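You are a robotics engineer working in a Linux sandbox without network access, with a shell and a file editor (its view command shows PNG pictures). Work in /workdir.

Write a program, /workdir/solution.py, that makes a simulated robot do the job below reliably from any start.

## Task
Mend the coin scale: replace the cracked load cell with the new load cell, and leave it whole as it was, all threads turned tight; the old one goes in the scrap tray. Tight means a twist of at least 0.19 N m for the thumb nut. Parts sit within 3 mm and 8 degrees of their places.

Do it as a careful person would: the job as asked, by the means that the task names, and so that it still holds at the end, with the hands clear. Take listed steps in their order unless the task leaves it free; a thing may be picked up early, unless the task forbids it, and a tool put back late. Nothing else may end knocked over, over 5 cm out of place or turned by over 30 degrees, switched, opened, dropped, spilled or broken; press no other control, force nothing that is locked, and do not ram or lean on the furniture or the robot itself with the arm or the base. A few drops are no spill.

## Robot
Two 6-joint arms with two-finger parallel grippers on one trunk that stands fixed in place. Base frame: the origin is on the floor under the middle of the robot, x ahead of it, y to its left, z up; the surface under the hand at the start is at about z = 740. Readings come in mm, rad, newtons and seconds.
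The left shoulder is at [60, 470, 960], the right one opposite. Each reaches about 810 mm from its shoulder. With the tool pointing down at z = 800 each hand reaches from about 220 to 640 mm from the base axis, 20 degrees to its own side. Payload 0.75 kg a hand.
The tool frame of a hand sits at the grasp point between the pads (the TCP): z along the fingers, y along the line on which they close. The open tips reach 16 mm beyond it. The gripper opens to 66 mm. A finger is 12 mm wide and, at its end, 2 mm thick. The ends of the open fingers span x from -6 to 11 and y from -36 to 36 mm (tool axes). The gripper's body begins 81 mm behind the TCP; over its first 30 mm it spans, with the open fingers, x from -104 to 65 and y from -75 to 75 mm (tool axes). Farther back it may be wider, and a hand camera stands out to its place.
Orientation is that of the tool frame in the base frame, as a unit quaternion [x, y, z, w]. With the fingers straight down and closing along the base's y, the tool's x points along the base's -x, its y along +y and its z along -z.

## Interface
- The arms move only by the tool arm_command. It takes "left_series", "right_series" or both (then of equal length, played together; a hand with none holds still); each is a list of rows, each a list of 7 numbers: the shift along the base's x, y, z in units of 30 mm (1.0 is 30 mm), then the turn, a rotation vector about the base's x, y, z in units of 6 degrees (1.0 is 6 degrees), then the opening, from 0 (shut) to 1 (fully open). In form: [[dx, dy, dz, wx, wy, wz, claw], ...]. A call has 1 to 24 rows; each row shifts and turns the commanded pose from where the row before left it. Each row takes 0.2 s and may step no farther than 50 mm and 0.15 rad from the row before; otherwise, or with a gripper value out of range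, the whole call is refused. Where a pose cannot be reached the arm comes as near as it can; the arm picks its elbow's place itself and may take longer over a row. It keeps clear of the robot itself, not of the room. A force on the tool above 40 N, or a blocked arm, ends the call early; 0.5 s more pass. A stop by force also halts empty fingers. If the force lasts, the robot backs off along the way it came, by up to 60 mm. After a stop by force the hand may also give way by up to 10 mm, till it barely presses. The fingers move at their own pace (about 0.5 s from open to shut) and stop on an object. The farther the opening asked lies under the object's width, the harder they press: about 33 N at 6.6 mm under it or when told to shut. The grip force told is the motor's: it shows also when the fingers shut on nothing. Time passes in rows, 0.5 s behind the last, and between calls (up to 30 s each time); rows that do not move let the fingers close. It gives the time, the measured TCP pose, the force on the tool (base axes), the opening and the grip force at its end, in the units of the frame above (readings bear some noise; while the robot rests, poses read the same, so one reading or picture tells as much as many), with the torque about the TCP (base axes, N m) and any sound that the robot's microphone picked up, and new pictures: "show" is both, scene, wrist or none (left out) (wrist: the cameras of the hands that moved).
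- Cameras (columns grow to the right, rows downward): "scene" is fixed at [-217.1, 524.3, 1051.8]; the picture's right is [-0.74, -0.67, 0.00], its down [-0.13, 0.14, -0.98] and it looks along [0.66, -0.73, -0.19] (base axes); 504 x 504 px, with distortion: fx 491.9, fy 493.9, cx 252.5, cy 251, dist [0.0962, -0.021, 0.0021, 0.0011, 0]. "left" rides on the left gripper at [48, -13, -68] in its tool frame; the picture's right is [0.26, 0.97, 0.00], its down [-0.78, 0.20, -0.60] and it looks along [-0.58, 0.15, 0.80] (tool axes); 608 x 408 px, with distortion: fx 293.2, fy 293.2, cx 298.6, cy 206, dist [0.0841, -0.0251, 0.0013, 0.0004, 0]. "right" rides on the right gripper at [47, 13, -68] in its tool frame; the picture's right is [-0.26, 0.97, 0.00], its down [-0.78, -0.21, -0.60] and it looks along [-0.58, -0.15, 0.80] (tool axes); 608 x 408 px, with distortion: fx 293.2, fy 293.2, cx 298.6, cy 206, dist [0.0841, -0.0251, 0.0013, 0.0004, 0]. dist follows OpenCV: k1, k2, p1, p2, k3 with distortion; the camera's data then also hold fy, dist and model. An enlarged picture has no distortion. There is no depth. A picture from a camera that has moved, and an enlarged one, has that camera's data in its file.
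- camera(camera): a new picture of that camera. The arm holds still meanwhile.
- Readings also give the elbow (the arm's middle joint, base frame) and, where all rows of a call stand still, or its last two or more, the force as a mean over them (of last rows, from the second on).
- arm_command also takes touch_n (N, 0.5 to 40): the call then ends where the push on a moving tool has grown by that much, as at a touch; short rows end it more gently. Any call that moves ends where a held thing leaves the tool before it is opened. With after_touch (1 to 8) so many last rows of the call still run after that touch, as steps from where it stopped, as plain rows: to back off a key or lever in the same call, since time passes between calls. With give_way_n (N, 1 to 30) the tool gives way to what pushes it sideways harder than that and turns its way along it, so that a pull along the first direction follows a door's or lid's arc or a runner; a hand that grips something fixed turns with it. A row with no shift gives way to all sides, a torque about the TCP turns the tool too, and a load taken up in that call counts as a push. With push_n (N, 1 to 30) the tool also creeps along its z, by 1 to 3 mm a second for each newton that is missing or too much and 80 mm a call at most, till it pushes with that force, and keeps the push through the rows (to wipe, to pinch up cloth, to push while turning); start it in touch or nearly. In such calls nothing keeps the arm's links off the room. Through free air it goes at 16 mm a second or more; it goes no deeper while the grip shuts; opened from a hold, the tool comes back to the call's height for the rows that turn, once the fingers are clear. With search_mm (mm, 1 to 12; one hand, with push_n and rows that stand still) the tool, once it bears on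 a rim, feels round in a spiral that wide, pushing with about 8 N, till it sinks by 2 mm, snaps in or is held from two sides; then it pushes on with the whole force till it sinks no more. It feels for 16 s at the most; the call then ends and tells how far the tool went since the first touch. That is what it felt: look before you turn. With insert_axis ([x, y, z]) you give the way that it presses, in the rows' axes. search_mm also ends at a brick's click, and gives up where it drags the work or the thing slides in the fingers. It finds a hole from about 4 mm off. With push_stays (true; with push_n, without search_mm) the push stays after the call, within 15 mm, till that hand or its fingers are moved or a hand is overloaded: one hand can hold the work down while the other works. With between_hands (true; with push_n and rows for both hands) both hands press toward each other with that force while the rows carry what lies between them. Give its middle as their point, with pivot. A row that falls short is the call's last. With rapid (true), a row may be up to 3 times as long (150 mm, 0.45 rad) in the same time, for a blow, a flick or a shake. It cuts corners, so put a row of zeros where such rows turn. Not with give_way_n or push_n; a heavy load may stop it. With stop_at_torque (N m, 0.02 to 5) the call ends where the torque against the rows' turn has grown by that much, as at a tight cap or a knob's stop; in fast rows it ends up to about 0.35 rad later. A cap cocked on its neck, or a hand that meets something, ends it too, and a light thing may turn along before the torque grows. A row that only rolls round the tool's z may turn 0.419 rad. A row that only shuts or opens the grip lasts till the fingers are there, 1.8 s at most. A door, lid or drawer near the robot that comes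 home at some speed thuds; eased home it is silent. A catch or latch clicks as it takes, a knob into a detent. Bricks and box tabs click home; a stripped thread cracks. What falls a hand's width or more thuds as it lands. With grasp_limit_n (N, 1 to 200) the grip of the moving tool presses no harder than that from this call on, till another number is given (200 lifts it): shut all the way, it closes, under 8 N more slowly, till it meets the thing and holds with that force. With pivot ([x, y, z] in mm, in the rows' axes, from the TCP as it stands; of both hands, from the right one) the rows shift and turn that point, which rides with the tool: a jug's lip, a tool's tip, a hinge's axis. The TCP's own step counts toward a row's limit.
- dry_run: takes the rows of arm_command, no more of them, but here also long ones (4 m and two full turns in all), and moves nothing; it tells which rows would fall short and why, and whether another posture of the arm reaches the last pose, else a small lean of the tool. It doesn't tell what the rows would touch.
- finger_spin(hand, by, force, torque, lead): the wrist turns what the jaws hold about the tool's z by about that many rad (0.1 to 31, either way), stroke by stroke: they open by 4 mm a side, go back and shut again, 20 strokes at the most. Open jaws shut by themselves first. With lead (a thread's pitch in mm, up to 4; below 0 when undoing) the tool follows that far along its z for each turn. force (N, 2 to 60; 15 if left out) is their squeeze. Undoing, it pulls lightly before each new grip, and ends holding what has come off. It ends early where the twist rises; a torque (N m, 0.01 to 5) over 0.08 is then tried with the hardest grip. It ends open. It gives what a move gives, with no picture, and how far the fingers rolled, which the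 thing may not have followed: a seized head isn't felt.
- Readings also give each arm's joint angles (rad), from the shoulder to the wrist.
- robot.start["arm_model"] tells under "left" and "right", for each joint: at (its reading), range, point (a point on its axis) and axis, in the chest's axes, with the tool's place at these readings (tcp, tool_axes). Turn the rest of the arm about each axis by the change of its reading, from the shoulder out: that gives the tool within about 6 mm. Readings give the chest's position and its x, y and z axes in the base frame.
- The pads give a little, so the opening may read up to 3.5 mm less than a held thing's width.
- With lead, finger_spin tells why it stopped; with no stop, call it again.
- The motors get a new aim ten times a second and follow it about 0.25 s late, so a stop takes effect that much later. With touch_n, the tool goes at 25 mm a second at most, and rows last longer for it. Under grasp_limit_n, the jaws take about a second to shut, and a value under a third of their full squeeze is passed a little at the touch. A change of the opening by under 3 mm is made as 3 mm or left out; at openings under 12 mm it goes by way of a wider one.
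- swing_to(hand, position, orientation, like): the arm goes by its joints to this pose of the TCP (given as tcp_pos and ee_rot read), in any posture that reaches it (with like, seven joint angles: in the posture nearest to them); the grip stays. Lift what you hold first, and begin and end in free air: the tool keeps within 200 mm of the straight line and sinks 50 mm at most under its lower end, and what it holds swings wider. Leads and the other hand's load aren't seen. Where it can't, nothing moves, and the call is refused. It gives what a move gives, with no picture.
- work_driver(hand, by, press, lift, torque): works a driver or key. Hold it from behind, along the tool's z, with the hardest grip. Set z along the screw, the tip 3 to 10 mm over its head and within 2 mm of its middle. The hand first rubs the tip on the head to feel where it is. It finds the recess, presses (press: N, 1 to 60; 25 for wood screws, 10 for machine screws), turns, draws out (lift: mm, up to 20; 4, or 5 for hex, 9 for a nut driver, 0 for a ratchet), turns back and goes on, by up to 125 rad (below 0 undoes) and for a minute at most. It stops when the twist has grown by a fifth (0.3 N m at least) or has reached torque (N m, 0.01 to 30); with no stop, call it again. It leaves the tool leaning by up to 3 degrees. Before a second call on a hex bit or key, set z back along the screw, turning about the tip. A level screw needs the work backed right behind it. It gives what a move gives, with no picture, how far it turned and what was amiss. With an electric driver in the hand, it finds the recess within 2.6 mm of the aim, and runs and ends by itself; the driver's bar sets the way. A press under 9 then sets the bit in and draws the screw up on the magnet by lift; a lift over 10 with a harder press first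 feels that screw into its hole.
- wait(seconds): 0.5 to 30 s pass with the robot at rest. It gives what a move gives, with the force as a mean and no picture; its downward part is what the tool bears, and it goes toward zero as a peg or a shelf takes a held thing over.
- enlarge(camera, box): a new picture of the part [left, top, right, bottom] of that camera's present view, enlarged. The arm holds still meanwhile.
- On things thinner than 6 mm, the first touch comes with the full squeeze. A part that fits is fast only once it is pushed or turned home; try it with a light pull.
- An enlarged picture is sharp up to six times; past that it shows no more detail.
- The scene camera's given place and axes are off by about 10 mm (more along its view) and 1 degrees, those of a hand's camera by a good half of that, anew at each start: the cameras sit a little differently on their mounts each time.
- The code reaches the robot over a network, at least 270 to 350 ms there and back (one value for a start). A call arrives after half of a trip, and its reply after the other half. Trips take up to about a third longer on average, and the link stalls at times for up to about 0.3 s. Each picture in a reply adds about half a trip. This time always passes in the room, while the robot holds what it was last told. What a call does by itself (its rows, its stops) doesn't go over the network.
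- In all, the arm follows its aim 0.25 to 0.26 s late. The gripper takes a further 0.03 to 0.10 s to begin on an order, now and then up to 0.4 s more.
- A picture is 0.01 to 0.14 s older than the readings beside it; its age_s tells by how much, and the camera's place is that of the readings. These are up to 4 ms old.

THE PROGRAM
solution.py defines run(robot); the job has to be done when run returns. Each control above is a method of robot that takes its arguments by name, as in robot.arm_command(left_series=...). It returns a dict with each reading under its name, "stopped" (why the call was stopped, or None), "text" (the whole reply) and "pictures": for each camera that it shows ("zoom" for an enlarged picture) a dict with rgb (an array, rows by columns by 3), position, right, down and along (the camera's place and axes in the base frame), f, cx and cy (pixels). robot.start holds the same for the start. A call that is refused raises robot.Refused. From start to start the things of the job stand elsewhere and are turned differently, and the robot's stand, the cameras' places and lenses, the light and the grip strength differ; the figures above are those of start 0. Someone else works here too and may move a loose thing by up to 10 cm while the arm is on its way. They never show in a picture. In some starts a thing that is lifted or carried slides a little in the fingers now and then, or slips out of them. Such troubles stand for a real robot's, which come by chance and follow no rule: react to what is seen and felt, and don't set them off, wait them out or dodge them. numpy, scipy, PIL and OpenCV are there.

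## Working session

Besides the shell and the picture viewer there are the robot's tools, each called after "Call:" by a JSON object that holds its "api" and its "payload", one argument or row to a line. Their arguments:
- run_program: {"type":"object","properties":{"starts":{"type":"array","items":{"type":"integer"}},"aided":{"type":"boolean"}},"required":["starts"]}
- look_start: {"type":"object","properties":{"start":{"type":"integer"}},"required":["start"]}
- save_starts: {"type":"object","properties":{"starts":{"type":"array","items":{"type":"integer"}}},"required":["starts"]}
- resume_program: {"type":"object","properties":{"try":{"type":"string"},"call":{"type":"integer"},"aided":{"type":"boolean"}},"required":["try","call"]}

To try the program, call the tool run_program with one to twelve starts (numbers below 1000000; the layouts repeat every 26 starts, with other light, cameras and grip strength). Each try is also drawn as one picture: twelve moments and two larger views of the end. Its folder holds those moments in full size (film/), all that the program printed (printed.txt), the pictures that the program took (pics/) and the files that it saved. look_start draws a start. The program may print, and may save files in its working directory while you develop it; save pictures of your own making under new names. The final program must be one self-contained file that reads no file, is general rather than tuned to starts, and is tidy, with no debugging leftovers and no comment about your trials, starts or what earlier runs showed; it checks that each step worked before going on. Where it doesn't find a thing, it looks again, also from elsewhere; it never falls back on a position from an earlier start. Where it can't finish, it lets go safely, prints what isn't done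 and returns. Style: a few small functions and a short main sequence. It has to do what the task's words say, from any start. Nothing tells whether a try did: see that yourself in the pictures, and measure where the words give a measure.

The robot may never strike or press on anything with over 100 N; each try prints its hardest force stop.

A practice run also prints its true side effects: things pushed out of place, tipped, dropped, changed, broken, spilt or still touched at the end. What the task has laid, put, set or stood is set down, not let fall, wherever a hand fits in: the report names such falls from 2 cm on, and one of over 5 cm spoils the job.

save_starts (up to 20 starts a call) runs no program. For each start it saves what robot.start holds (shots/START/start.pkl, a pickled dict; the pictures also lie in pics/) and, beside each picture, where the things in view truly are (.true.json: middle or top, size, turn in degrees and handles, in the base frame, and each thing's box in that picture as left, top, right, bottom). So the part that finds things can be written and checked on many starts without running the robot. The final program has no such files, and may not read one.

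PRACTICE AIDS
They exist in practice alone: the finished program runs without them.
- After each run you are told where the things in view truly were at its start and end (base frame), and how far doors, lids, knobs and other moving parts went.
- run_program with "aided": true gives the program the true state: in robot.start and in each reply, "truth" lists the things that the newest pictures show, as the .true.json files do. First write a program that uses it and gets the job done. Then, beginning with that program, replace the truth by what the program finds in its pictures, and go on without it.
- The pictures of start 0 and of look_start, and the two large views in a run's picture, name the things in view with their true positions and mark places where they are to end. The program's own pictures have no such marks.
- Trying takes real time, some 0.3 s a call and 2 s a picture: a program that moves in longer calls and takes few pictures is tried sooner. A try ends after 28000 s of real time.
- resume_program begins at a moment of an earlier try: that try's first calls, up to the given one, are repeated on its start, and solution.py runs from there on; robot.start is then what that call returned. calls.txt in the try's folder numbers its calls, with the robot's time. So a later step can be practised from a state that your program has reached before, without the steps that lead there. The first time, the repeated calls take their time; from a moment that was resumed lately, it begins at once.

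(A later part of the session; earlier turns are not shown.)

```bash
cd /workdir; cat tools/show.py; grep -n '===' runs/019_start13/log.txt; awk '/snapshot old/,/snapshot plate2/' runs/019_start13/log.txt | grep -v '  scale' | cut -c1-220
```

```text
"""show.py run [calls...] : overlays of the fits"""
import sys,glob,pickle,cv2,numpy as np,os
d=glob.glob(f'/workdir/runs/{sys.argv[1]}*')[0];L=pickle.load(open(d+'/log.pkl','rb'))
K=float(os.environ.get('K',1));N=int(os.environ.get('N',3));OFF=int(os.environ.get('OFF',0));RAW=os.environ.get('RAW')
shots=[e['call'] for e in L if e['kind']=='shot'];fs=sorted([f for f in glob.glob(d+'/pics/*.png') if not os.path.basename(f).startswith('000_')],key=lambda f:int(os.path.basename(f).split('_')[0]))
files=dict(zip(shots,fs[len(fs)-len(shots):]))
calls=[]
for a in sys.argv[2:]:
    if '-' in a: x,y=map(int,a.split('-'));calls+=[c for c in sorted(files) if x<=c<=y]
    else: calls.append(int(a))
ims=[]
for c in calls:
    im=cv2.imread(files[c]);im=((im/255.)**0.8*255).astype(np.uint8);im=cv2.resize(im,None,fx=K,fy=K,interpolation=cv2.INTER_CUBIC);t=str(c)
    for i,e in enumerate([e for e in L if e['kind']=='fit' and e['call']==c]):
        t+=' %.2f'%e['share']
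        if not RAW:
          for p in (e['px']+0.5)*K-0.5: cv2.circle(im,tuple(np.round(p*16).astype(int)),10,[(0,0,255),(255,0,255),(0,255,255),(255,255,0)][i%4],-1,cv2.LINE_AA,4)
    cv2.putText(im,t,(5,20),0,0.6,(0,0,0),4);cv2.putText(im,t,(5,20),0,0.6,(0,255,255),1)
    if os.environ.get('CROP'):
        x0,y0,x1,y1=[int(int(v)*K) for v in os.environ['CROP'].split(',')];im=np.ascontiguousarray(im[y0:y1,x0:x1]);cv2.putText(im,t,(5,20),0,0.6,(0,0,0),4);cv2.putText(im,t,(5,20),0,0.6,(0,255,255),1)
    ims.append(im)
H=max(i.shape[0] for i in ims);W=max(i.shape[1] for i in ims);ims=[cv2.copyMakeBorder(i,0,H-i.shape[0],0,W-i.shape[1],0) for i in ims]
while len(ims)%N: ims.append(ims[0]*0)
cv2.imwrite('/workdir/tmp/a.png',np.vstack([np.hstack(ims[i:i+N]) for i in range(0,len(ims),N)]))
59:[40 87s] === snapshot surveyed
80:[56 113s] === snapshot scoop
99:[70 137s] === snapshot carrier
187:[115 240s] === snapshot nut0
278:[163 343s] === snapshot nut1
296:[176 364s] === snapshot plate
338:[207 420s] === snapshot old
386:[239 467s] === snapshot new
419:[258 495s] === snapshot plate2
595:[359 712s] === snapshot tight0
[207 420s] === snapshot old
[207 420s] ROUTE new load cell left lean 0 grip at [-0.  22.  21.9] x [-0.  1. -0.] from [-24.41 232.39   0.37  -0.32  -0.    69.4 ] to [ 0. 27. 28.  0.  0.  0.] whole
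[209 429s] move right 31 to [-168.72 -549.32  221.01] err [-1.87 -0.86 -0.98 -0.05  0.35 -0.36] off [ -3. -16. -18.  -0.   5.  -6.] F [-0.2  0.  -1.9] M [-0.04 -0.07 -0.01] w 33.7  
[210 432s] move left 13 to [-45.13 240.17  65.65] err [-1.33 -0.75  0.   -0.27  0.33  0.13] off [  3. -11.  -7.  -5.  -8.   6.] F [-3.   2.5  1.2] M [-0.05  0.05 -0.01] w 36.6  
[211 432s]   spot new load cell  True share 0.81 n 391 moved [ 0.29 -1.31  0.19  0.97 -0.89 -0.39] at [-23.09 232.2    0.56   0.65  -0.89  69.01]
[212 434s] move left 2 to [-43.52 239.67  55.21] err [-0.32 -1.04  0.37 -0.29  0.19  0.19] off [  3. -11.  -7.  -6. -10.   6.] F [-4.2  2.   0.9] M [-0.06 -0.04 -0.01] w 36.6  
[213 434s]   spot new load cell  True share 0.79 n 375 moved [ 0.71 -0.32  0.03 -0.01 -0.75  0.09] at [-22.54 232.75   0.6    0.64  -1.64  69.1 ]
[214 437s] move left 4 to [-43.09 239.92  22.73] err [ 0.37 -0.81  0.68 -0.07 -0.21  0.31] off [ 1. -9.  3.  1. -4. -5.] F [ 1.3 -0.5  2.1] M [-0.05  0.07  0.  ] w 36.6  
[215 438s] open left 0 -> 21.8 33.0 F [-1.  -0.1  0.5] M [-0.06 -0.11  0.  ] at [-43.11 239.22  23.11]
[216 440s] move left 6 to [-43.11 239.22  45.11] err [-1.79  0.55 -2.55  0.08  0.33  0.01] off [ -2. -35. -12.   2.  -3.  -7.] F [ 0.2 -0.5 -4.4] M [-0.01 -0.05  0.02] w 21.8  
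[217 440s]   spot new load cell held True share 0.73 n 368 moved [ 0.86  0.18  1.2  -0.96 -1.05  0.2 ] at [-24.9  233.5   19.14  -0.08  -2.56  69.31]
[218 445s] move left 17 to [-0.16 47.9  75.49] err [ 0.08  0.07  0.1   0.16 -0.01 -0.19] off [  2. -16.   4.   6.  -9.  -6.] F [ 1.1 -1.1  0. ] M [0.12 0.03 0.03] w 21.8  
[219 445s]   spot new load cell held True share 0.71 n 375 moved [-0.29  0.36  0.68 -1.43 -0.43  0.34] at [ 0.36 26.39 51.47 -0.24 -0.61 -0.11]
[220 448s] move left 3 to [-0.33 48.19 66.19] err [-1.46  0.7  -1.9   0.42  0.19 -0.11] off [ -5. -18. -10.   9. -11.  -8.] F [-6.2  4.8  0.4] M [0.11 0.03 0.02] w 21.8  
[221 448s]   spot new load cell held True share 0.72 n 359 moved [ 0.36  0.37 -0.83  1.98  0.55  0.38] at [-2.79 28.41 40.93  0.91  3.55 -0.02]
[222 449s] move left 1 to [-0.35 47.89 64.51] err [-0.47 -0.48 -2.48  0.19  0.15 -0.05] off [  1. -49.   6.   4.  -9.   1.] F [ 5.6 -5.7 -3.8] M [ 0.04  0.05 -0.05] w 21.8  
[223 450s] move left 1 to [-0.34 47.75 65.33] err [-1.37  0.17 -1.7   0.05  0.28  0.05] off [ -4. -48.  -6.   0.  -7.   0.] F [ 1.3 -1.6 -4.3] M [-0.04 -0.02 -0.02] w 21.8  
[224 452s] move left 1 to [-0.38 47.75 63.63] err [ 0.26 -0.93  0.28 -0.29 -0.1   0.12] off [ -3. -30.  -3.  -2.  -4.  -0.] F [ 3.  -2.2 -1.4] M [0.05 0.08 0.04] w 21.8  
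[225 452s]   spot new load cell held True share 0.73 n 358 moved [-0.19  0.37  0.2   2.07 -0.1   0.38] at [ 0.2  25.66 40.31 -0.13 -0.17  0.12]
[226 453s] move left 1 to [-0.41 47.95 63.79] err [-0.56  0.2   0.21  0.14  0.11  0.06] off [ -4. -31.  -2.  -0.  -8.  -6.] F [-2.4  1.4 -2. ] M [-0.07 -0.04  0.05] w 21.8  
[227 454s] move left 1 to [-0.43 47.92 64.01] err [ 0.95 -0.98 -0.02 -0.35 -0.24  0.04] off [ -3. -31.  -3.  -2.  -1.  -4.] F [ 3.7 -3.1 -1.7] M [ 0.02  0.05 -0.03] w 21.8  
[228 455s] move left 1 to [-0.42 47.94 63.99] err [ 0.94 -0.89 -0.   -0.28 -0.27  0.03] off [ -3. -31.  -3.   1.   1.  -5.] F [ 3.8 -3.7 -2.1] M [0.05 0.1  0.05] w 21.8  
[229 455s]   spot new load cell held True share 0.73 n 358 moved [-0.02  0.37  0.03  2.01  0.02  0.38] at [ 1.04 26.21 40.28  0.03 -0.46  0.05]
[230 457s] move left 1 to [-0.43 47.95 63.83] err [ 0.02  0.99 -0.39  0.21 -0.03 -0.1 ] off [ -3. -31.  -5.   5.  -2.  -7.] F [-0.2 -0.2 -1.6] M [ 0.05 -0.04 -0.02] w 21.8  
[231 458s] move left 1 to [-0.45 47.99 65.55] err [-0.26  0.25 -1.1   0.16  0.04 -0.11] off [ -4. -46.  -3.   5.  -5.  -3.] F [ 5.4 -4.6 -3.5] M [ 0.03  0.02 -0.02] w 21.8  
[232 458s]   spot new load cell held True share 0.72 n 358 moved [-0.    0.38 -0.02  2.06  0.04  0.39] at [-0.06 27.1  40.96  0.3  -0.18 -0.06]
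[233 458s]   spot new load cell held True share 0.72 n 359 moved [-0.03  0.39  0.05  2.06 -0.01  0.39] at [-0.02 27.03 41.02  0.28 -0.18 -0.04]
[233 458s] OVER new load cell depth 10 [-0.02  0.03 13.02  0.28 -0.18 -0.04]
[234 462s] move left 4 to [-0.44 47.97 56.54] err [ 0.57 -0.49  1.71 -0.14 -0.16  0.02] off [ -3. -16.  -2.   2.  -5.  -3.] F [0.2 0.4 0. ] M [0.1  0.01 0.04] w 21.8  
[235 462s]   spot new load cell held True share 0.73 n 358 moved [ 0.01  0.37 -0.04  2.07  0.05  0.38] at [ 0.27 26.63 34.57  0.29 -0.14 -0.  ]
[235 462s] OVER new load cell depth 10 [ 0.27 -0.37  6.57  0.29 -0.14 -0.  ]
[236 464s] move left 4 to [-0.14 47.57 48.59] err [-0.2  -0.01  2.66 -0.17 -0.16 -0.01] off [ -3. -11.  -2.   1.  -4.  -1.] F [-0.6  0.8  3.7] M [0.07 0.05 0.04] w 21.8  
[237 464s]   spot new load cell held True share 0.71 n 358 moved [ 0.03  0.36  0.01  2.1  -0.07  0.39] at [ 0.19 26.5  27.86  0.06 -0.26  0.01]
[237 464s] OVER new load cell depth 10 [ 0.19 -0.5  -0.14  0.06 -0.26  0.01]
[238 467s] move left 4 to [-0.25 47.57 92.82] err [ 0.5   0.15  0.84 -0.   -0.17  0.18] off [ -3. -43.  -9.   5.  -4. -12.] F [ 0.9 -0.9 -3.3] M [-0.01 -0.08  0.  ] w 33.7 {'opening': 34} 
[239 467s]   spot new load cell  True share 0.67 n 369 moved [ 0.81 -0.09 -0.67  0.12 -1.71  0.07] at [ 0.81 26.91 27.33  0.12 -1.71  0.07]
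[239 467s] === snapshot new
[239 467s] ROUTE clamp plate left lean 0 grip at [-0.   0.  19.4] x [-1.  0. -0.] from [ 27.3  280.22  -0.27   0.54  -0.01  -0.04] to [ 0. 72. 50.  0.  0.  0.] whole
[240 472s] move left 18 to [ 27.3  279.93  41.19] err [ 0.48  0.32  2.41 -0.19  0.08  0.15] off [ -6. -12.   7.  -1. -13.   3.] F [ 0.8 -0.8  2.1] M [ 0.03  0.06 -0.03] w 41.8  
[241 472s]   spot clamp plate  True share 0.79 n 119 moved [-3.93  0.16  2.03  0.15 -0.33  0.6 ] at [ 23.37 280.38   1.76   0.14  -0.33   0.56]
[242 474s] move left 2 to [ 23.26 280.33  32.36] err [ 0.33  0.71  1.2  -0.16 -0.15 -0.05] off [ 4. -9.  2. -2. -5.  7.] F [ 0.8 -0.2  2.2] M [ 0.07  0.04 -0.1 ] w 41.8  
[243 474s]   spot clamp plate  True share 0.74 n 142 moved [ 0.58  0.3  -1.38  0.47  0.05  0.16] at [ 23.95 280.68   0.38   0.47   0.05   0.71]
[244 476s] move left 2 to [ 23.97 280.52  19.78] err [-0.58 -0.38  0.29 -0.24  0.26  0.25] off [  4. -13.  -6.  -7. -10.   6.] F [-4.5  1.8  2. ] M [-0.03  0.08 -0.01] w 41.8  
[245 478s] open left 0 -> 27.4 33.0 F [ 2.9 -0.9  0.8] M [ 0.1  -0.04  0.01] at [ 23.78 280.02  20.16]
[246 480s] move left 7 to [ 23.78 280.02  50.16] err [-1.7   0.75 -2.95  0.01  0.23 -0.22] off [ -1. -39. -13.  -1.  -1.   5.] F [-0.8  0.2 -5.7] M [-0.05 -0.09 -0.04] w 27.4  
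[247 480s]   spot clamp plate held True share 0.73 n 128 moved [-0.04 -0.05  0.38  0.27 -0.1   0.2 ] at [ 22.25 280.64  27.05  -0.26   0.17   0.55]
[248 484s] move left 13 to [ -0.23  72.04 102.17] err [-0.73 -0.19 -1.59 -0.06  0.1   0.03] off [  2. -17. -12.  -3.  -2.   3.] F [-5.5  4.8 -1.5] M [-0.02 -0.11 -0.06] w 27.4  
[249 484s]   spot clamp plate held True share 0.76 n 128 moved [-0.06 -0.07  0.2   0.01  0.05  0.16] at [-0.53 71.78 80.4   0.16 -0.36 -0.04]
[250 486s] move left 2 to [-0.29 72.07 92.35] err [ 0.73  0.19  0.59 -0.17  0.23 -0.05] off [ -4. -18.   2.  -5. -10.  -0.] F [-2.   1.6 -0.3] M [ 0.02 -0.05  0.  ] w 27.4  
[251 486s]   spot clamp plate held True share 0.75 n 128 moved [-0.05 -0.07 -0.03  0.02  0.06  0.17] at [ 0.34 72.22 72.22 -0.19 -0.07  0.02]
[252 486s]   spot clamp plate held True share 0.76 n 128 moved [ 0.01 -0.07  0.03  0.02 -0.03  0.17] at [ 0.19 72.27 72.11 -0.21 -0.33  0.05]
[252 486s] OVER clamp plate depth 18 [ 0.19  0.27 22.11 -0.21 -0.33  0.05]
[253 490s] move left 4 to [ 0.02 72.29 83.47] err [ 0.07 -0.09  0.53 -0.09 -0.01  0.02] off [ -1. -15.  -3.  -3.  -8.  -1.] F [-2.6  1.8  1. ] M [0.09 0.04 0.  ] w 27.4  
[254 490s]   spot clamp plate held True share 0.75 n 128 moved [ 0.11 -0.1   0.14 -0.11 -0.32  0.21] at [ 0.5  72.08 63.72  0.06 -0.53  0.01]
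[254 490s] OVER clamp plate depth 18 [ 0.5   0.08 13.72  0.06 -0.53  0.01]
[255 492s] move left 6 to [ 0.15 72.16 67.51] err [-0.19 -0.33  2.8  -0.12  0.01  0.11] off [ -2. -11.   4.  -3. -12.  -3.] F [0.1 0.4 7.5] M [ 0.18  0.05 -0.01] w 27.4  
[256 492s]   spot clamp plate held True share 0.75 n 124 moved [-0.09 -0.03 -0.38  0.26  0.24  0.26] at [ 0.59 71.49 50.32 -0.16 -0.23 -0.12]
[256 492s] OVER clamp plate depth 18 [ 0.59 -0.51  0.32 -0.16 -0.23 -0.12]
[257 495s] move left 2 to [ 0.23 71.61 90.63] err [-0.22  0.03 -0.09 -0.23 -0.22 -0.11] off [ -2. -37. -17.  -2.   3.   4.] F [-0.3 -0.3 -2.5] M [ 0.01 -0.07 -0.03] w 40.3 {'opening': 40} 
[258 495s]   spot clamp plate  True share 0.79 n 141 moved [ 0.58 -0.46  0.48 -0.37 -0.45 -0.17] at [ 0.58 71.54 50.48 -0.37 -0.45 -0.17]
[258 495s] === snapshot plate2
```

```bash
cd /workdir; awk '/snapshot plate2/,/Traceback/' runs/019_start13/log.txt | grep -v '  scale' | cut -c1-235 | sed 's/left joints allow[^|]*|//' | head -150
```

```text
[258 495s] === snapshot plate2
[258 495s] SPINNER left lean 0 span 320 middle 325
[259 500s] move left 16 to [ 60.41 160.09  44.84] err [ 1.78  0.19  1.23 -0.27 -0.59  0.4 ] off [ -5. -11.  -3.  -2.   6.  -3.] F [ 0.7 -0.3  1.5] M [-0.01  0.09 -0.05] w 40.3  
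[260 500s]   spot thumb nut  True share 0.76 n 114 moved [ 1.05  0.   -0.06  0.22 -0.39  2.57] at [ 59.7  160.93  -0.32   0.21  -0.39 127.57]
[261 502s] move left 2 to [ 59.81 160.83  33.82] err [ 0.8  -1.81  1.19 -0.24 -0.38 -0.19] off [  3. -12.  -0.  -3.   4.   4.] F [ 0.9 -0.8  0.7] M [ 0.04  0.08 -0.02] w 40.3  
[262 504s] move left 1 to [ 59.78 160.76  34.98] err [ 0.04  0.37  0.02  0.07 -0.15  0.31] off [ -2. -25.  -8.  -0.   5.  -3.] F [-0.9  0.7 -1.4] M [-0.02 -0.03 -0.05] w 40.3  
[263 504s]   spot thumb nut  True share 0.75 n 114 moved [-0.46 -0.12  0.55  0.13 -0.07  0.49] at [ 60.08 160.64   0.23   0.13  -0.07 128.06]
[264 506s] move left 2 to [ 60.11 160.64  20.58] err [-0.88  0.87 -0.22  0.22  0.13 -0.29] off [ -7. -13.  -2.   4.  -2.  -7.] F [-2.5  0.8  1.4] M [0.04 0.05 0.02] w 40.3  
[265 506s] move left 1 to [ 60.08 160.65  20.35] err [ 1.21 -1.58 -0.63 -0.43 -0.3  -0.15] off [ -2. -28.  -5.  -2.   7.   7.] F [ 3.2 -1.8 -1.7] M [ 0.05 -0.05 -0.05] w 40.3  
[266 508s] move left 1 to [ 60.09 160.65  19.7 ] err [ 1.21  0.04  0.01  0.01 -0.46  0.31] off [ -2. -26.  -8.   1.  12.  -3.] F [ 2.8 -1.5  0.3] M [-0.04 -0.04 -0.01] w 40.3  
[267 509s] move left 1 to [ 60.06 160.64  19.69] err [ 0.41 -1.47 -0.01 -0.4  -0.14 -0.21] off [ -2. -27.  -6.  -4.  15.  -3.] F [ 3.8 -2.5 -1.7] M [-0.02 -0.06  0.02] w 40.3  
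[268 510s] open left 0 -> 24.8 33.3 F [ 0.3 -0.8  0.4] M [-0.01 -0.06  0.  ] at [ 60.06 159.47  19.68]
[269 512s] move left 4 to [ 60.05 159.47  34.65] err [-0.52  0.52 -1.58  0.06  0.1   0.01] off [ -1. -41. -14.  -1.   8.  -1.] F [ 0.4 -0.6 -4. ] M [-0.02 -0.05 -0.01] w 24.8  
[270 512s]   spot thumb nut held True share 0.76 n 98 moved [ 0.15  0.02 -0.3   0.38 -0.21  0.07] at [ 58.94 160.6   13.96  -0.05  -0.38 128.  ]
[271 515s] move left 9 to [ 28.39  71.41 100.98] err [-1.31  0.2  -1.01  0.1   0.26  0.06] off [  3. -15. -15.  -1.   4.   1.] F [-6.3  5.3 -0.1] M [-0.01 -0.08 -0.06] w 24.8  
[272 515s]   spot thumb nut held True share 0.68 n 102 moved [-0.93 -0.18 -0.82  0.2   6.51 -0.  ] at [ 28.02  71.51  81.44   0.55   6.11 125.18]
[273 518s] move left 3 to [28.49 70.53 90.26] err [-0.23  1.09 -0.47 -0.25 -0.13  0.03] off [  5.  -8. -27.  -4.  17.   4.] F [-6.1  6.  -1. ] M [-0.07 -0.01 -0.06] w 24.8  
[274 518s]   spot thumb nut held True share 0.70 n 102 moved [ 0.09 -0.23 -0.26  0.19  0.62 -0.07] at [ 28.17  72.42  71.37   0.08   0.81 125.34]
[275 518s]   spot thumb nut held True share 0.71 n 102 moved [-0.02 -0.26  0.02  0.2   0.03 -0.07] at [ 28.25  72.38  71.34   0.11   0.8  125.43]
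[275 518s] OVER thumb nut depth 3 [ 0.25  0.38  6.34 -0.72 -0.37  0.43]
[276 521s] move left 4 to [28.75 71.25 81.05] err [ 0.68 -0.9   2.62 -0.19 -0.26  0.14] off [-2. -8. -7. -2. 11. -5.] F [-0.5  0.9  2.7] M [0.09 0.06 0.  ] w 24.8  
[277 521s]   spot thumb nut held True share 0.68 n 102 moved [ 0.02 -0.08  0.56  0.88 -0.2  -0.19] at [ 28.79  71.96  65.22  -0.54   0.6  125.55]
[277 521s] OVER thumb nut depth 3 [ 0.79 -0.04  0.22 -0.18 -0.79  0.55]
[279 531s] move left 41 to [28.57 70.36 81.1 ] err [ 0.99  0.61 -0.69  0.38 -0.16  0.52] off [ -2. -17.  -3.   4.   6. -17.] F [ 3.3 -2.7  5. ] M [0.04 0.03 0.07] w 24.4  
[279 531s] SWING -320 step 8 down 3.0 -> yaw 165.2 off [ 1.56 -1.03 -4.99  4.71  3.07 -0.  ]
[280 536s] move left 14 to [29.14 70.41 80.41] err [ 0.15  0.01 -2.11 -0.19 -0.12 -0.1 ] off [ -1. -27. -17.  -3.  18.   5.] F [ 6.4 -4.3 -0.8] M [ 0.01  0.07 -0.04] w 38.5 {'opening': 38} 
[280 536s] SWING 320 step 24 down 0.0 -> yaw 484.9 off [ 1.29 -1.58 -7.1   4.41  3.16 -0.  ]
[281 536s]   spot thumb nut  True share 0.72 n 114 moved [ 0.45  0.04 -0.62  0.22 -0.19 -0.  ] at [28.45 72.04 64.38  0.22 -0.19 -0.  ]
[281 536s] HEIGHT 5.38 True yaw 484.90279433756643
[282 537s] move left 1 to [27.87 71.98 85.03] err [ 0.3   0.97  0.12  0.01 -0.01  0.29] off [ -5. -38.  -6.  -0.   8.  -9.] F [ 6.4 -6.2 -2.2] M [ 0.04 -0.06  0.01] w 38.5  
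[283 539s] open left 0 -> 24.8 32.6 F [ 5.7 -3.2  2.1] M [ 0.04  0.31 -0.01] at [27.86 72.84 84.55]
[284 543s] move left 14 to [27.76 72.13 82.33] err [-0.67  0.26  1.11  0.49  0.04  0.49] off [ -4. -13.  -6.   5.  -2. -20.] F [0.1 0.2 9.8] M [0.05 0.17 0.07] w 24.8 {'stop_at_torque': 0.3} 
[284 543s] SWING -320 step 24 down 2.5 -> yaw 165.3 off [-0.91  0.39 -1.33 -0.02 -0.32 -0.  ]
[285 547s] move left 14 to [27.85 72.02 83.44] err [ 0.67 -1.21 -0.62 -0.32 -0.25 -0.2 ] off [ -2. -26. -12.  -4.  16.   6.] F [ 5.  -3.8 -1.1] M [-0.05  0.05 -0.04] w 37.7 {'opening': 38} 
[285 547s] SWING 320 step 24 down 0.0 -> yaw 484.8 off [ 0.52 -1.19 -1.96 -0.39 -0.69 -0.  ]
[286 547s]   spot thumb nut  True share 0.74 n 114 moved [ 0.37  0.18 -1.12  0.22 -0.42 -0.  ] at [28.37 72.18 63.25  0.22 -0.42 -0.  ]
[286 547s] HEIGHT 4.25 True yaw 484.8022358261422
[287 549s] move left 1 to [27.92 72.03 82.58] err [ 1.01 -0.67 -0.3  -0.28 -0.29  0.54] off [ -1. -26. -12.  -3.  22. -12.] F [ 5.  -2.2  0. ] M [-0.06 -0.02  0.04] w 37.7  
[288 550s] move left 1 to [27.9  72.05 82.29] err [-1.89  0.91 -0.57  0.34  0.46 -0.23] off [ -2. -27. -11.  -2.  10.  -6.] F [ 0.4  0.3 -0.8] M [-0.04 -0.1   0.04] w 37.7  
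[289 551s] move left 1 to [27.86 72.04 83.67] err [-0.56  0.71 -1.05  0.13  0.04  0.16] off [ -1. -39. -15.  -1.  12.  -1.] F [ 3.4 -2.4 -2.6] M [-0.06 -0.02 -0.06] w 37.7  
[290 552s] open left 0 -> 24.8 32.9 F [ 6.3 -3.9  1.2] M [ 0.01  0.18 -0.05] at [27.99 72.65 83.01]
[291 556s] move left 14 to [27.52 72.02 82.21] err [ 0.34  0.12 -0.39  0.47  0.02  0.42] off [ -3. -19.  -2.   5.   3. -19.] F [ 3.3 -1.6  6.6] M [0.02 0.2  0.1 ] w 24.8 {'stop_at_torque': 0.3} 
[291 556s] SWING -320 step 24 down 1.0 -> yaw 165.2 off [-0.14  0.14 -1.84  0.15 -0.68  0.  ]
[292 560s] move left 14 to [27.81 71.95 81.82] err [-0.01 -0.68  0.39 -0.23 -0.02 -0.26] off [ -1. -25. -11.  -5.  14.   7.] F [ 1.3 -0.3 -0.4] M [-0.08 -0.03 -0.02] w 37.7 {'opening': 38} 
[292 560s] SWING 320 step 24 down 0.0 -> yaw 484.7 off [-0.2  -0.74 -1.45 -0.08 -0.58 -0.  ]
[293 560s]   spot thumb nut  True share 0.73 n 114 moved [ 0.35  0.32 -1.09  0.28 -0.4  -0.  ] at [28.35 72.32 62.16  0.28 -0.4  -0.  ]
[293 560s] HEIGHT 3.16 True yaw 484.7369417779971
[294 563s] open left 0 -> 24.1 32.9 F [ 3.7 -1.8  0.4] M [ 0.06  0.1  -0.02] at [28.44 71.82 82.29]
[295 566s] move left 14 to [27.81 71.71 81.39] err [ 1.37  0.4  -0.19  0.29 -0.19  0.65] off [ -1. -17.  -4.   5.   8. -20.] F [ 2.9 -1.5  5.6] M [-0.11  0.11  0.06] w 24.1 {'stop_at_torque': 0.3} 
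[295 566s] SWING -320 step 24 down 1.0 -> yaw 165.5 off [ 1.17  0.11 -1.36  0.23 -0.9   0.  ]
[296 571s] move left 14 to [27.86 71.91 81.2 ] err [ 0.76 -0.88  0.49 -0.21 -0.2  -0.15] off [ -1. -26.  -9.  -2.  15.   5.] F [ 5.  -2.6 -0.9] M [ 0.05  0.06 -0.02] w 38.1 {'opening': 38} 
[296 571s] SWING 319 step 24 down 0.0 -> yaw 484.9 off [ 0.62 -0.96 -0.87  0.03 -0.61 -0.  ]
[297 571s]   spot thumb nut  True share 0.75 n 114 moved [ 0.34  0.2  -0.81  0.06 -0.48  0.  ] at [28.34 72.2  61.35  0.06 -0.48  0.  ]
[297 571s] HEIGHT 2.35 True yaw 484.85098894873494
[298 572s] move left 1 to [27.94 71.94 80.98] err [ 0.24  0.17 -0.6  -0.05 -0.23  0.64] off [ -1. -25. -15.   0.  19. -12.] F [ 0.7 -0.6 -0.5] M [-0.08 -0.06  0.05] w 38.1  
[299 574s] open left 0 -> 24.8 33.2 F [ 1.5  0.3 -0.1] M [-0.09 -0.06 -0.02] at [27.88 72.5  80.5 ]
[300 578s] move left 14 to [27.67 71.9  80.15] err [0.57 0.41 0.11 0.24 0.01 0.89] off [ -1. -16.  -5.   2.   7. -23.] F [ 3.5 -1.8  5.4] M [-0.06  0.03  0.06] w 24.8 {'stop_at_torque': 0.3} 
[300 578s] SWING -320 step 24 down 1.0 -> yaw 165.7 off [ 0.23  0.31 -1.49  0.39 -0.56  0.  ]
[301 582s] move left 14 to [27.88 71.88 80.25] err [-0.59 -0.05 -0.3   0.11  0.04  0.23] off [ -2. -26. -11.  -0.  12.  -2.] F [ 1.7  0.4 -0.7] M [-0.08 -0.03 -0.03] w 37.7 {'opening': 38} 
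[301 582s] SWING 319 step 24 down 0.0 -> yaw 485.2 off [-0.71 -0.17 -1.79  0.45 -0.3  -0.  ]
[302 582s]   spot thumb nut  True share 0.76 n 114 moved [ 0.35  0.32 -1.06  0.23 -0.45 -0.  ] at [28.35 72.32 60.29  0.23 -0.45 -0.  ]
[302 582s] HEIGHT 1.29 True yaw 485.22859726532045
[303 584s] open left 0 -> 24.8 33.0 F [-0.9  1.3 -0.2] M [-0.04 -0.16 -0.03] at [27.69 72.88 79.99]
[305 597s] move left 41 to [27.87 71.9  79.14] err [-0.41  0.83 -0.28  0.63  0.23  0.48] off [ -3. -18.  -2.   5.  -0. -19.] F [-2.8  2.1  3.2] M [-0.04 -0.02  0.09] w 24.4 {'stop_at_torque': 0.15} 
[305 597s] SWING -320 step 8 down 1.0 -> yaw 165.6 off [-0.54  0.73 -1.83  0.91 -0.16 -0.  ]
[306 601s] move left 14 to [27.94 71.76 78.86] err [ 0.27 -0.6   1.49 -0.05  0.05 -0.1 ] off [ -1. -26.  -4.  -3.   7.   4.] F [-1.   0.2 -0.5] M [-0.05 -0.01 -0.02] w 37.7 {'opening': 38} 
[306 601s] SWING 319 step 24 down 0.0 -> yaw 484.9 off [ 0.21 -0.85 -0.35  0.66 -0.14 -0.  ]
[307 601s]   spot thumb nut  True share 0.74 n 114 moved [ 0.38  0.17 -0.46  0.2  -0.34  0.  ] at [28.38 72.17 59.83  0.2  -0.34  0.  ]
[307 601s] HEIGHT 0.83 True yaw 484.9013232753721
[308 603s] open left 0 -> 24.1 33.0 F [-2.7  1.5  0. ] M [-0.06 -0.16 -0.02] at [28.67 71.4  80.41]
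[310 615s] move left 41 to [27.86 71.85 79.35] err [ 1.29  0.08 -0.09  0.21 -0.21  0.46] off [ -1. -17.  -4.   4.  10. -17.] F [ 3.5 -3.2  5.7] M [ 0.14 -0.06  0.07] w 24.1 {'stop_at_torque': 0.15} 
[310 615s] SWING -320 step 8 down 1.0 -> yaw 165.4 off [ 1.15 -0.06 -0.97  1.   -0.28 -0.  ]
[311 619s] move left 14 to [28.05 71.65 79.26] err [ 1.15 -1.3   1.6  -0.13 -0.13 -0.04] off [ -2. -28.  -1.  -2.   8.   3.] F [ 2.3 -0.6 -0.2] M [-0.02  0.06 -0.01] w 38.1 {'opening': 38} 
[311 619s] SWING 320 step 24 down 0.0 -> yaw 485.0 off [ 1.2  -1.64  0.63  0.88  0.02 -0.  ]
[312 619s]   spot thumb nut  True share 0.74 n 114 moved [ 0.53  0.05 -0.99  0.19 -0.37  0.  ] at [28.53 72.05 58.85  0.19 -0.37  0.  ]
[312 619s] HEIGHT -0.15 True yaw 484.95595670721997
[313 620s] move left 1 to [28.21 71.55 80.73] err [-0.48  0.31  0.13  0.08  0.13  0.66] off [ -1. -25. -10.  -3.   9. -12.] F [-3.7  2.7 -0.3] M [-0.09 -0.01 -0.07] w 38.1  
[314 622s] open left 0 -> 24.8 32.9 F [-3.2  2.3  0.6] M [-0.04 -0.22 -0.05] at [27.82 72.37 80.86]
[316 633s] move left 41 to [28.02 71.79 79.97] err [-0.1   0.3  -0.28  0.83  0.19  0.57] off [ -4. -22.   4.   8.  -7. -22.] F [ 1.5 -0.5  5.2] M [0.15 0.04 0.1 ] w 24.8 {'stop_at_torque': 0.15} 
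[316 633s] SWING -320 step 8 down 1.0 -> yaw 165.5 off [-0.08  0.09  0.45  2.05  0.5  -0.  ]
[317 637s] move left 14 to [28.19 71.33 79.69] err [ 0.29 -2.03  1.49 -0.3   0.13 -0.11] off [ -2. -29.   0.  -7.   5.   6.] F [ 0.6  0.1 -1. ] M [-0.08 -0.02  0.  ] w 37.7 {'opening': 38} 
[317 637s] SWING 320 step 24 down 0.0 -> yaw 484.9 off [ 0.48 -2.7   1.94  1.62  0.67 -0.  ]
[318 637s]   spot thumb nut  True share 0.75 n 114 moved [ 0.63 -0.2  -1.76  0.43  0.    0.  ] at [28.63 71.8  57.08  0.43  0.    0.  ]
[318 637s] HEIGHT -1.92 True yaw 484.8842656554936
[319 639s] move left 1 to [27.96 72.03 77.61] err [ 0.45 -0.34 -0.23  0.06  0.14  0.44] off [ -6. -43.   3.  -1.   4. -11.] F [ 6.8 -5.8 -1.7] M [0.11 0.02 0.05] w 37.7  
[320 640s] open left 0 -> 24.8 33.4 F [ 2.4 -2.4  0.2] M [ 0.02  0.09 -0.03] at [28.7  71.79 77.09]
[321 646s] arm_command {'rapid': True, 'stop_at_torque': 0.15} ->  stopped in row 14 (left hand): the torque grew by the amount asked; the commanded pose is now the measur
[321 646s] move left 41 to [27.89 72.15 76.54] err [   0.04   -0.05    0.61   -0.11    0.38 -136.73] off [  1. -16.  -3.  -6.   1.  -7.] F [1.2 0.  0.4] M [-0.15 -0.04 -0.12] w 24.8 {'stop_at_torque': 0.15} stopped in row 14 (left hand
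[321 646s] SWING -320 step 8 down 1.0 -> yaw 388.3 off [-0.07  0.1  -0.33  0.22  0.3   0.  ]
[322 648s] move left 5 to [28.11 72.04 77.16] err [ 0.53  2.38  1.12  0.69 -0.09  0.49] off [ -1. -26.  -6.   1.   6.  -2.] F [ 2.3 -0.5 -1.8] M [ 0.03  0.06 -0.05] w 37.7 {'opening': 38} 
[322 648s] SWING 97 step 24 down 0.0 -> yaw 485.5 off [ 0.64  2.42  0.8   0.57  0.24 -0.  ]
[323 648s]   spot thumb nut  True share 0.71 n 114 moved [ 0.63 -0.33 -0.07  0.12 -0.2   0.  ] at [28.63 71.67 57.01  0.12 -0.2   0.  ]
[323 648s] HEIGHT -1.99 True yaw 485.49002657846097
[324 650s] move left 1 to [28.27 72.02 77.87] err [ 1.48 -0.43  3.99  0.17 -0.05  0.37] off [ -1. -27.   7.   3.  -2. -13.] F [-4.1  3.4 -1. ] M [-0.02 -0.07  0.01] w 37.7  
[325 651s] move left 1 to [28.42 71.9  77.43] err [ 1.42 -1.3   4.04 -0.5  -0.6   0.23] off [ -1.  -7. -11.   1.  13. -13.] F [-5.7  4.1  0.6] M [-0.01 -0.12  0.06] w 37.7  
[326 652s] move left 1 to [28.4  71.91 77.43] err [ 1.85 -1.01  1.16 -0.21 -0.55  0.13] off [ -2.  -9.  -7.   4.  12. -15.] F [-2.8  2.1  0.7] M [ 0.    0.07 -0.02] w 37.7  
[327 654s] open left 0 -> 24.8 32.5 F [-5.6  4.7  0.3] M [-0.21 -0.05 -0.01] at [29.84 70.21 79.11]
[328 659s] move left 14 to [28.37 71.81 78.38] err [ 0.38 -1.89  0.42 -0.44  0.15  0.17] off [ -1. -15.  -2.  -9.   6. -10.] F [-4.3  2.4  0.5] M [-0.03 -0.18  0.19] w 24.8 {'stop_at_torque': 0.3} 
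[328 659s] SWING -40 step 3 down 1.0 -> yaw 445.2 off [ 0.74 -2.07  1.38  0.34  1.16  0.  ]
[329 661s] move left 2 to [28.41 71.77 78.84] err [ 2.75 -1.44  2.2  -0.12 -0.65  0.17] off [ -2. -25.   1.   3.   9.  -7.] F [ 1.6  0.3 -0.1] M [ 0.04  0.06 -0.02] w 37.7 {'opening': 38} 
[329 661s] SWING 40 step 24 down 0.0 -> yaw 485.2 off [ 3.16 -1.67  3.63  0.59  0.53 -0.  ]
[330 661s]   spot thumb nut  True share 0.70 n 114 moved [ 0.48  0.03 -1.08  0.05 -0.05  0.  ] at [28.48 72.03 55.94  0.05 -0.05  0.  ]
[330 661s] HEIGHT -3.06 True yaw 485.18208756279137
[331 662s] move left 1 to [28.58 71.9  76.38] err [ 1.04 -1.05  1.72 -0.42 -0.29 -0.02] off [-0. -9. -8.  1. 13. -4.] F [-4.8  3.5 -0.4] M [ 0.   -0.08 -0.01] w 37.7  
[332 664s] move left 1 to [28.58 71.93 78.17] err [ 0.24 -0.28  1.41  0.01  0.05 -0.02] off [ -1. -24.  -4.  -0.   6.  -5.] F [-3.4  2.7 -1.2] M [-0.08 -0.03 -0.03] w 37.7  
[333 665s] move left 1 to [28.02 71.97 76.53] err [ 0.36 -3.15  2.08 -0.2  -0.3  -0.12] off [ -0. -38.   5.  -0.   6.  -5.] F [ 7.2 -5.9 -0.6] M [-0.04  0.02 -0.03] w 37.7  
[334 666s] open left 0 -> 24.1 33.1 F [-0.9  1.4  0.8] M [ 0.11 -0.01  0.02] at [29.19 71.01 79.05]
[335 669s] arm_command {'stop_at_torque': 0.15} ->  stopped in row 7 (left hand): the torque grew by the amount asked; the commanded pose is now the measured one
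[335 669s] move left 41 to [28.   71.77 78.77] err [  0.24  -1.56   1.01   0.25   1.   -78.1 ] off [ -2. -18.  -5.  -5.  10. -12.] F [ 1.4 -1.   0. ] M [ 0.05  0.23 -0.13] w 24.1 {'stop_at_torque': 0.15} stopped in row 7 (left hand): t
[335 669s] SWING -320 step 8 down 1.0 -> yaw 447.0 off [ 0.25 -1.79  3.44  0.52 -0.22  0.  ]
[336 671s] move left 2 to [27.95 71.7  79.91] err [ 1.33  0.17  0.21  0.06 -0.14  0.79] off [ -1. -27.  -2.   0.   8.  -8.] F [-0.4 -0.2 -1.5] M [-0.05 -0.03 -0.07] w 38.1 {'opening': 38} 
[336 671s] SWING 38 step 24 down 0.0 -> yaw 485.8 off [ 1.28 -0.13  3.78  0.94 -0.34 -0.  ]
[337 671s]   spot thumb nut  True share 0.70 n 114 moved [ 0.49  0.06 -0.17 -0.08 -0.06  0.  ] at [28.49 72.06 55.77 -0.08 -0.06  0.  ]
[337 671s] HEIGHT -3.23 True yaw 485.8128614751414
[338 673s] move left 1 to [28.08 71.88 76.21] err [ 0.14  0.1   1.65  0.07 -0.19  0.65] off [ -3.  -9.  -8.   4.   7. -21.] F [-3.8  3.   0. ] M [0.04 0.   0.08] w 38.1  
[339 674s] open left 0 -> 24.4 33.6 F [ 0.4 -0.8  0.7] M [ 0.16  0.02 -0.02] at [28.22 72.17 77.98]
[340 680s] move left 14 to [28.12 71.77 77.82] err [ 0.42 -0.22  0.7  -0.25  0.47  0.  ] off [  1. -15.   2.  -7.  -2.  -8.] F [-2.4  3.1  2.4] M [ 0.15 -0.11  0.09] w 24.1 {'stop_at_torque': 0.3} 
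[340 680s] SWING -40 step 3 down 1.0 -> yaw 445.0 off [ 0.55 -0.45  2.35  0.75  0.5  -0.  ]
[341 682s] move left 2 to [28.2  71.76 78.66] err [ 0.17 -0.05  0.1  -0.17 -0.01 -0.16] off [ -1. -23.  -8.  -1.  10.  -3.] F [-3.5  3.4 -1.2] M [-0.07 -0.04 -0.01] w 38.1 {'opening': 38} 
[341 682s] SWING 40 step 24 down 0.0 -> yaw 484.8 off [ 0.37 -0.29  2.59  0.56  0.51 -0.  ]
[342 682s]   spot thumb nut  True share 0.73 n 114 moved [ 0.54  0.02 -0.18  0.23 -0.03  0.  ] at [28.54 72.02 55.59  0.23 -0.03  0.  ]
[342 682s] HEIGHT -3.41 True yaw 484.83636469165873
[343 684s] open left 0 -> 24.4 32.9 F [ 3.2 -3.1  0.8] M [-0.04  0.22 -0.08] at [29.32 71.13 77.79]
[344 686s] arm_command {'stop_at_torque': 0.15} ->  stopped in row 3 (left hand): the torque grew by the amount asked; the commanded pose is now the measured one
[344 686s] move left 41 to [28.23 71.93 77.24] err [  0.92  -1.     1.    -1.06   0.2  -52.73] off [  0. -21.  -8.  -6.  16. -17.] F [ 2.5 -0.9 -0.3] M [-0.12  0.25 -0.13] w 24.1 {'stop_at_torque': 0.15} stopped in row 3 (left hand): t
[344 686s] SWING -320 step 8 down 1.0 -> yaw 472.3 off [ 1.15 -1.07  2.25 -0.06  0.73 -0.  ]
[345 688s] move left 1 to [28.29 71.93 78.5 ] err [ 1.83 -1.21  0.09 -0.27 -0.52  1.11] off [ -2. -24.  -6.   1.  11. -11.] F [ 4.3 -1.7 -0.8] M [ 0.    0.08 -0.03] w 38.1 {'opening': 38} 
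[345 688s] SWING 13 step 24 down 0.0 -> yaw 486.1 off [ 2.12 -1.28  2.6   0.    0.33 -0.  ]
[346 688s]   spot thumb nut  True share 0.74 n 114 moved [ 0.54  0.02 -0.12 -0.12 -0.2  -0.  ] at [28.54 72.02 55.47 -0.12 -0.2  -0.  ]
[346 688s] HEIGHT -3.53 True yaw 486.10247320346633
[347 690s] move left 1 to [28.37 72.08 77.6 ] err [-0.02 -0.05 -0.07 -0.03  0.06  0.22] off [ -2. -24.  -6.   1.   9. -18.] F [ 0.4 -0.1 -0.5] M [ 0.   -0.11  0.01] w 38.1  
[348 691s] open left 0 -> 24.8 33.0 F [-2.5  3.   0.1] M [-0.02 -0.15  0.  ] at [28.65 72.53 77.66]
[349 697s] move left 14 to [28.33 71.99 77.65] err [ 0.63 -0.69  0.69 -0.51  0.19  0.32] off [  1. -12.  -4.  -7.   8. -15.] F [ 0.2 -1.1  4.6] M [ 0.08 -0.2   0.22] w 24.1 {'stop_at_torque': 0.3} 
[349 697s] SWING -40 step 3 down 1.0 -> yaw 445.4 off [ 0.96 -0.71  2.47 -0.11  1.11  0.  ]
[350 699s] move left 2 to [28.4  72.01 78.51] err [ 0.16  0.15  0.01  0.07 -0.13 -0.14] off [ -2. -23.  -8.   2.  10.  -6.] F [ 2.3 -1.9 -0.8] M [-0.04  0.04 -0.06] w 38.1 {'opening': 38} 
[350 699s] SWING 40 step 24 down 0.0 -> yaw 484.9 off [ 0.56  0.16  2.64  0.09  1.03 -0.  ]
[351 699s]   spot thumb nut  True share 0.73 n 114 moved [0.59 0.05 0.37 0.19 0.02 0.  ] at [28.59 72.05 55.84  0.19  0.02  0.  ]
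[351 699s] HEIGHT -3.16 True yaw 484.868556060704
[352 701s] open left 0 -> 24.8 33.3 F [ 2.4 -1.4  0.1] M [-0.06 -0.01  0.11] at [28.83 72.21 77.81]
[353 704s] arm_command {'stop_at_torque': 0.15} ->  stopped in row 6 (left hand): the torque grew by the amount asked; the commanded pose is now the measured one
[353 704s] move left 41 to [28.38 72.24 77.34] err [  0.66  -0.94   1.19  -1.83  -0.09 -72.19] off [  0. -19.  -5.  -6.  11. -14.] F [ 2.  -1.9  0.3] M [-0.06  0.09 -0.15] w 24.4 {'stop_at_torque': 0.15} stopped in row 6 (left hand): t
[353 704s] SWING -320 step 8 down 1.0 -> yaw 452.7 off [ 1.04 -0.71  2.28 -0.45  1.37  0.  ]
[354 706s] move left 2 to [28.49 72.14 78.65] err [ 0.84  0.06 -0.1  -0.04 -0.28  0.86] off [ -2. -23.  -9.   1.  11. -11.] F [ 0.7 -1.2 -0.2] M [-0.06 -0.04 -0.07] w 38.5 {'opening': 38} 
[354 706s] SWING 32 step 24 down 0.0 -> yaw 485.8 off [ 1.33  0.19  2.31 -0.32  1.11 -0.  ]
[355 706s]   spot thumb nut  True share 0.70 n 114 moved [ 0.66 -0.   -0.08 -0.12 -0.02  0.  ] at [28.66 72.   55.76 -0.12 -0.02  0.  ]
[355 706s] HEIGHT -3.24 True yaw 485.82602513057594
[356 708s] open left 0 -> 24.1 32.7 F [-0.3  0.  -0.9] M [-0.14  0.    0.06] at [28.64 72.62 77.95]
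[357 710s] arm_command {'stop_at_torque': 0.3} ->  stopped in row 3 (left hand): the torque grew by the amount asked; the commanded pose is now the measured one
[357 710s] move left 14 to [28.6  72.12 77.13] err [ 0.34  0.27  0.99  0.58  0.38 35.87] off [  1. -17.  -8.  -3.  10. -16.] F [ 2.  -0.8 -0.1] M [-0.05  0.13 -0.04] w 24.4 {'stop_at_torque': 0.3} stopped in row 3 (left hand): the torq
[357 710s] SWING -40 step 3 down 1.0 -> yaw 480.9 off [ 0.94  0.39  1.96 -0.78  1.68  0.  ]
```

```bash
cd /workdir; K=1.5 N=2 python3 tools/show.py 019_start6 147 154; grep -E 'ROUTE|SPINNER|snapshot|discover' runs/019_start1/log.txt | cut -c1-250; cat tools/plancheck.py | head -50
```

```text
[12 24s]   discover new load cell 
[12 24s]   discover scrap tray 
[14 28s]   discover new load cell 
[14 28s]   discover scrap tray 
[16 32s]   discover new load cell 
[16 32s]   discover scrap tray [-115.49 -251.56   -3.19    0.02   -0.1    -0.08]
[27 56s]   discover new load cell [-165.55  226.19    1.27   -0.73    1.77  -83.91]
[36 77s] === snapshot surveyed
[36 77s] ROUTE coin scoop left lean 8 grip at [-0.   21.67 30.85] x [-0.    0.99 -0.14] from [  0.  -25.   61.9   0.    0.    0. ] to [-140.   52.    0.    0.    0.    0.] whole
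[54 104s] === snapshot scoop
[54 104s] ROUTE scoop carrier left lean 16 grip at [ 0.    3.31 21.77] x [-0.   -0.96  0.28] from [  0. -25.  50.   0.   0.   0.] to [  4. 160.   0.   0.   0.   0.] whole
[67 126s] === snapshot carrier
[67 126s] SPINNER left lean 0 span 320 middle 325
[111 227s] === snapshot nut0
[111 227s] SPINNER left lean 0 span 320 middle 330
[151 321s] === snapshot nut1
[151 321s] ROUTE clamp plate left lean 0 grip at [-0.   0.  19.4] x [-1.  0. -0.] from [ 0. 72. 50.  0.  0.  0.] to [  4. 232.   0.   0.   0.   0.] whole
[165 342s] === snapshot plate
    scrap(b,b.old);snapshot(b,'old')
exec(open('/workdir/tools/dev.py').read())
import time,types
def fake(n):
    r=types.SimpleNamespace(start=pickle.load(open(f'/workdir/shots/{n}/start.pkl','rb')))
    T={}
    for f in glob.glob(f'/workdir/shots/{n}/pics/*.true.json'):
        for t in json.load(open(f))['things']: T[t['name']]=t
    b=Bench(r);c=np.array(T['coin scale base']['centre']);o=np.r_[c[:2],749]
    for a in b.arms: a.base=at(*-o);a.q=a.solve(upright(-100,100*a.side,150,-30*a.side))
    t=T['new load cell'];b.new.pose=at(*(np.array(t['centre'])-o-[0,0,16.5]),t['yaw']+90);b.tray.pose=at(-115,-250);b.tray.lost=b.new.lost=False
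    b.free[2:-2,2:-2]=True
    for y in (195,275): b.free[(np.abs(b.CELLS[...,0]+130)<26)&(np.abs(b.CELLS[...,1]-y)<12)]=False
    b.free[(b.CELLS[...,0]>92)]=False
    return b,o
def f(P): return '(%d,%d,%d)'%(*P[:2,3],round(yaw_of(P)))
def go(b,t,places,out):
    for _ in range(3):
        arm,grip,place,whole=route(b,t,places)
        cost=plan(b,t,t.pose,[(0,place)])[0]
        out.append('%s %s%d→%s c%.1f'%(t.name.split()[-1] if t not in(b.old,b.new) else t.name[:3],arm.name[0],round(180-tilt_of(grip)),f(place),cost));t.pose=place;t.seated=False
        if whole: return
for n in map(int,sys.argv[1:]):
    b,o=fake(n);out=[];t0=time.time()
    try:
        for t in (b.scoop,b.carrier): go(b,t,parking(b,t),out)
        for t in b.nuts:
            s=Spinner(b,t);out.append('SPIN %s lean %d span %d'%(s.arm.name[0],s.lean,s.span));t.pose=raised(t.seat,6);go(b,t,parking(b,t),out)
        go(b,b.plate,parking(b,b.plate),out)
        go(b,b.old,[(0,b.tray.pose@IN_TRAY@at(yaw=y)) for y in (0,180)],out)
        go(b,b.new,[(0,b.old.seat)],out)
        go(b,b.plate,[(0,b.plate.seat)],out)
        for t in b.nuts[::-1]: go(b,t,[(0,raised(t.seat,6))],out);t.pose=t.seat
        for t in (b.carrier,b.scoop): go(b,t,[(0,t.seat)],out)
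    except Trouble as e: out.append('TROUBLE '+str(e))
    print(n,o[:2],'%.0fs'%(time.time()-t0),' | '.join(out),flush=True)
```

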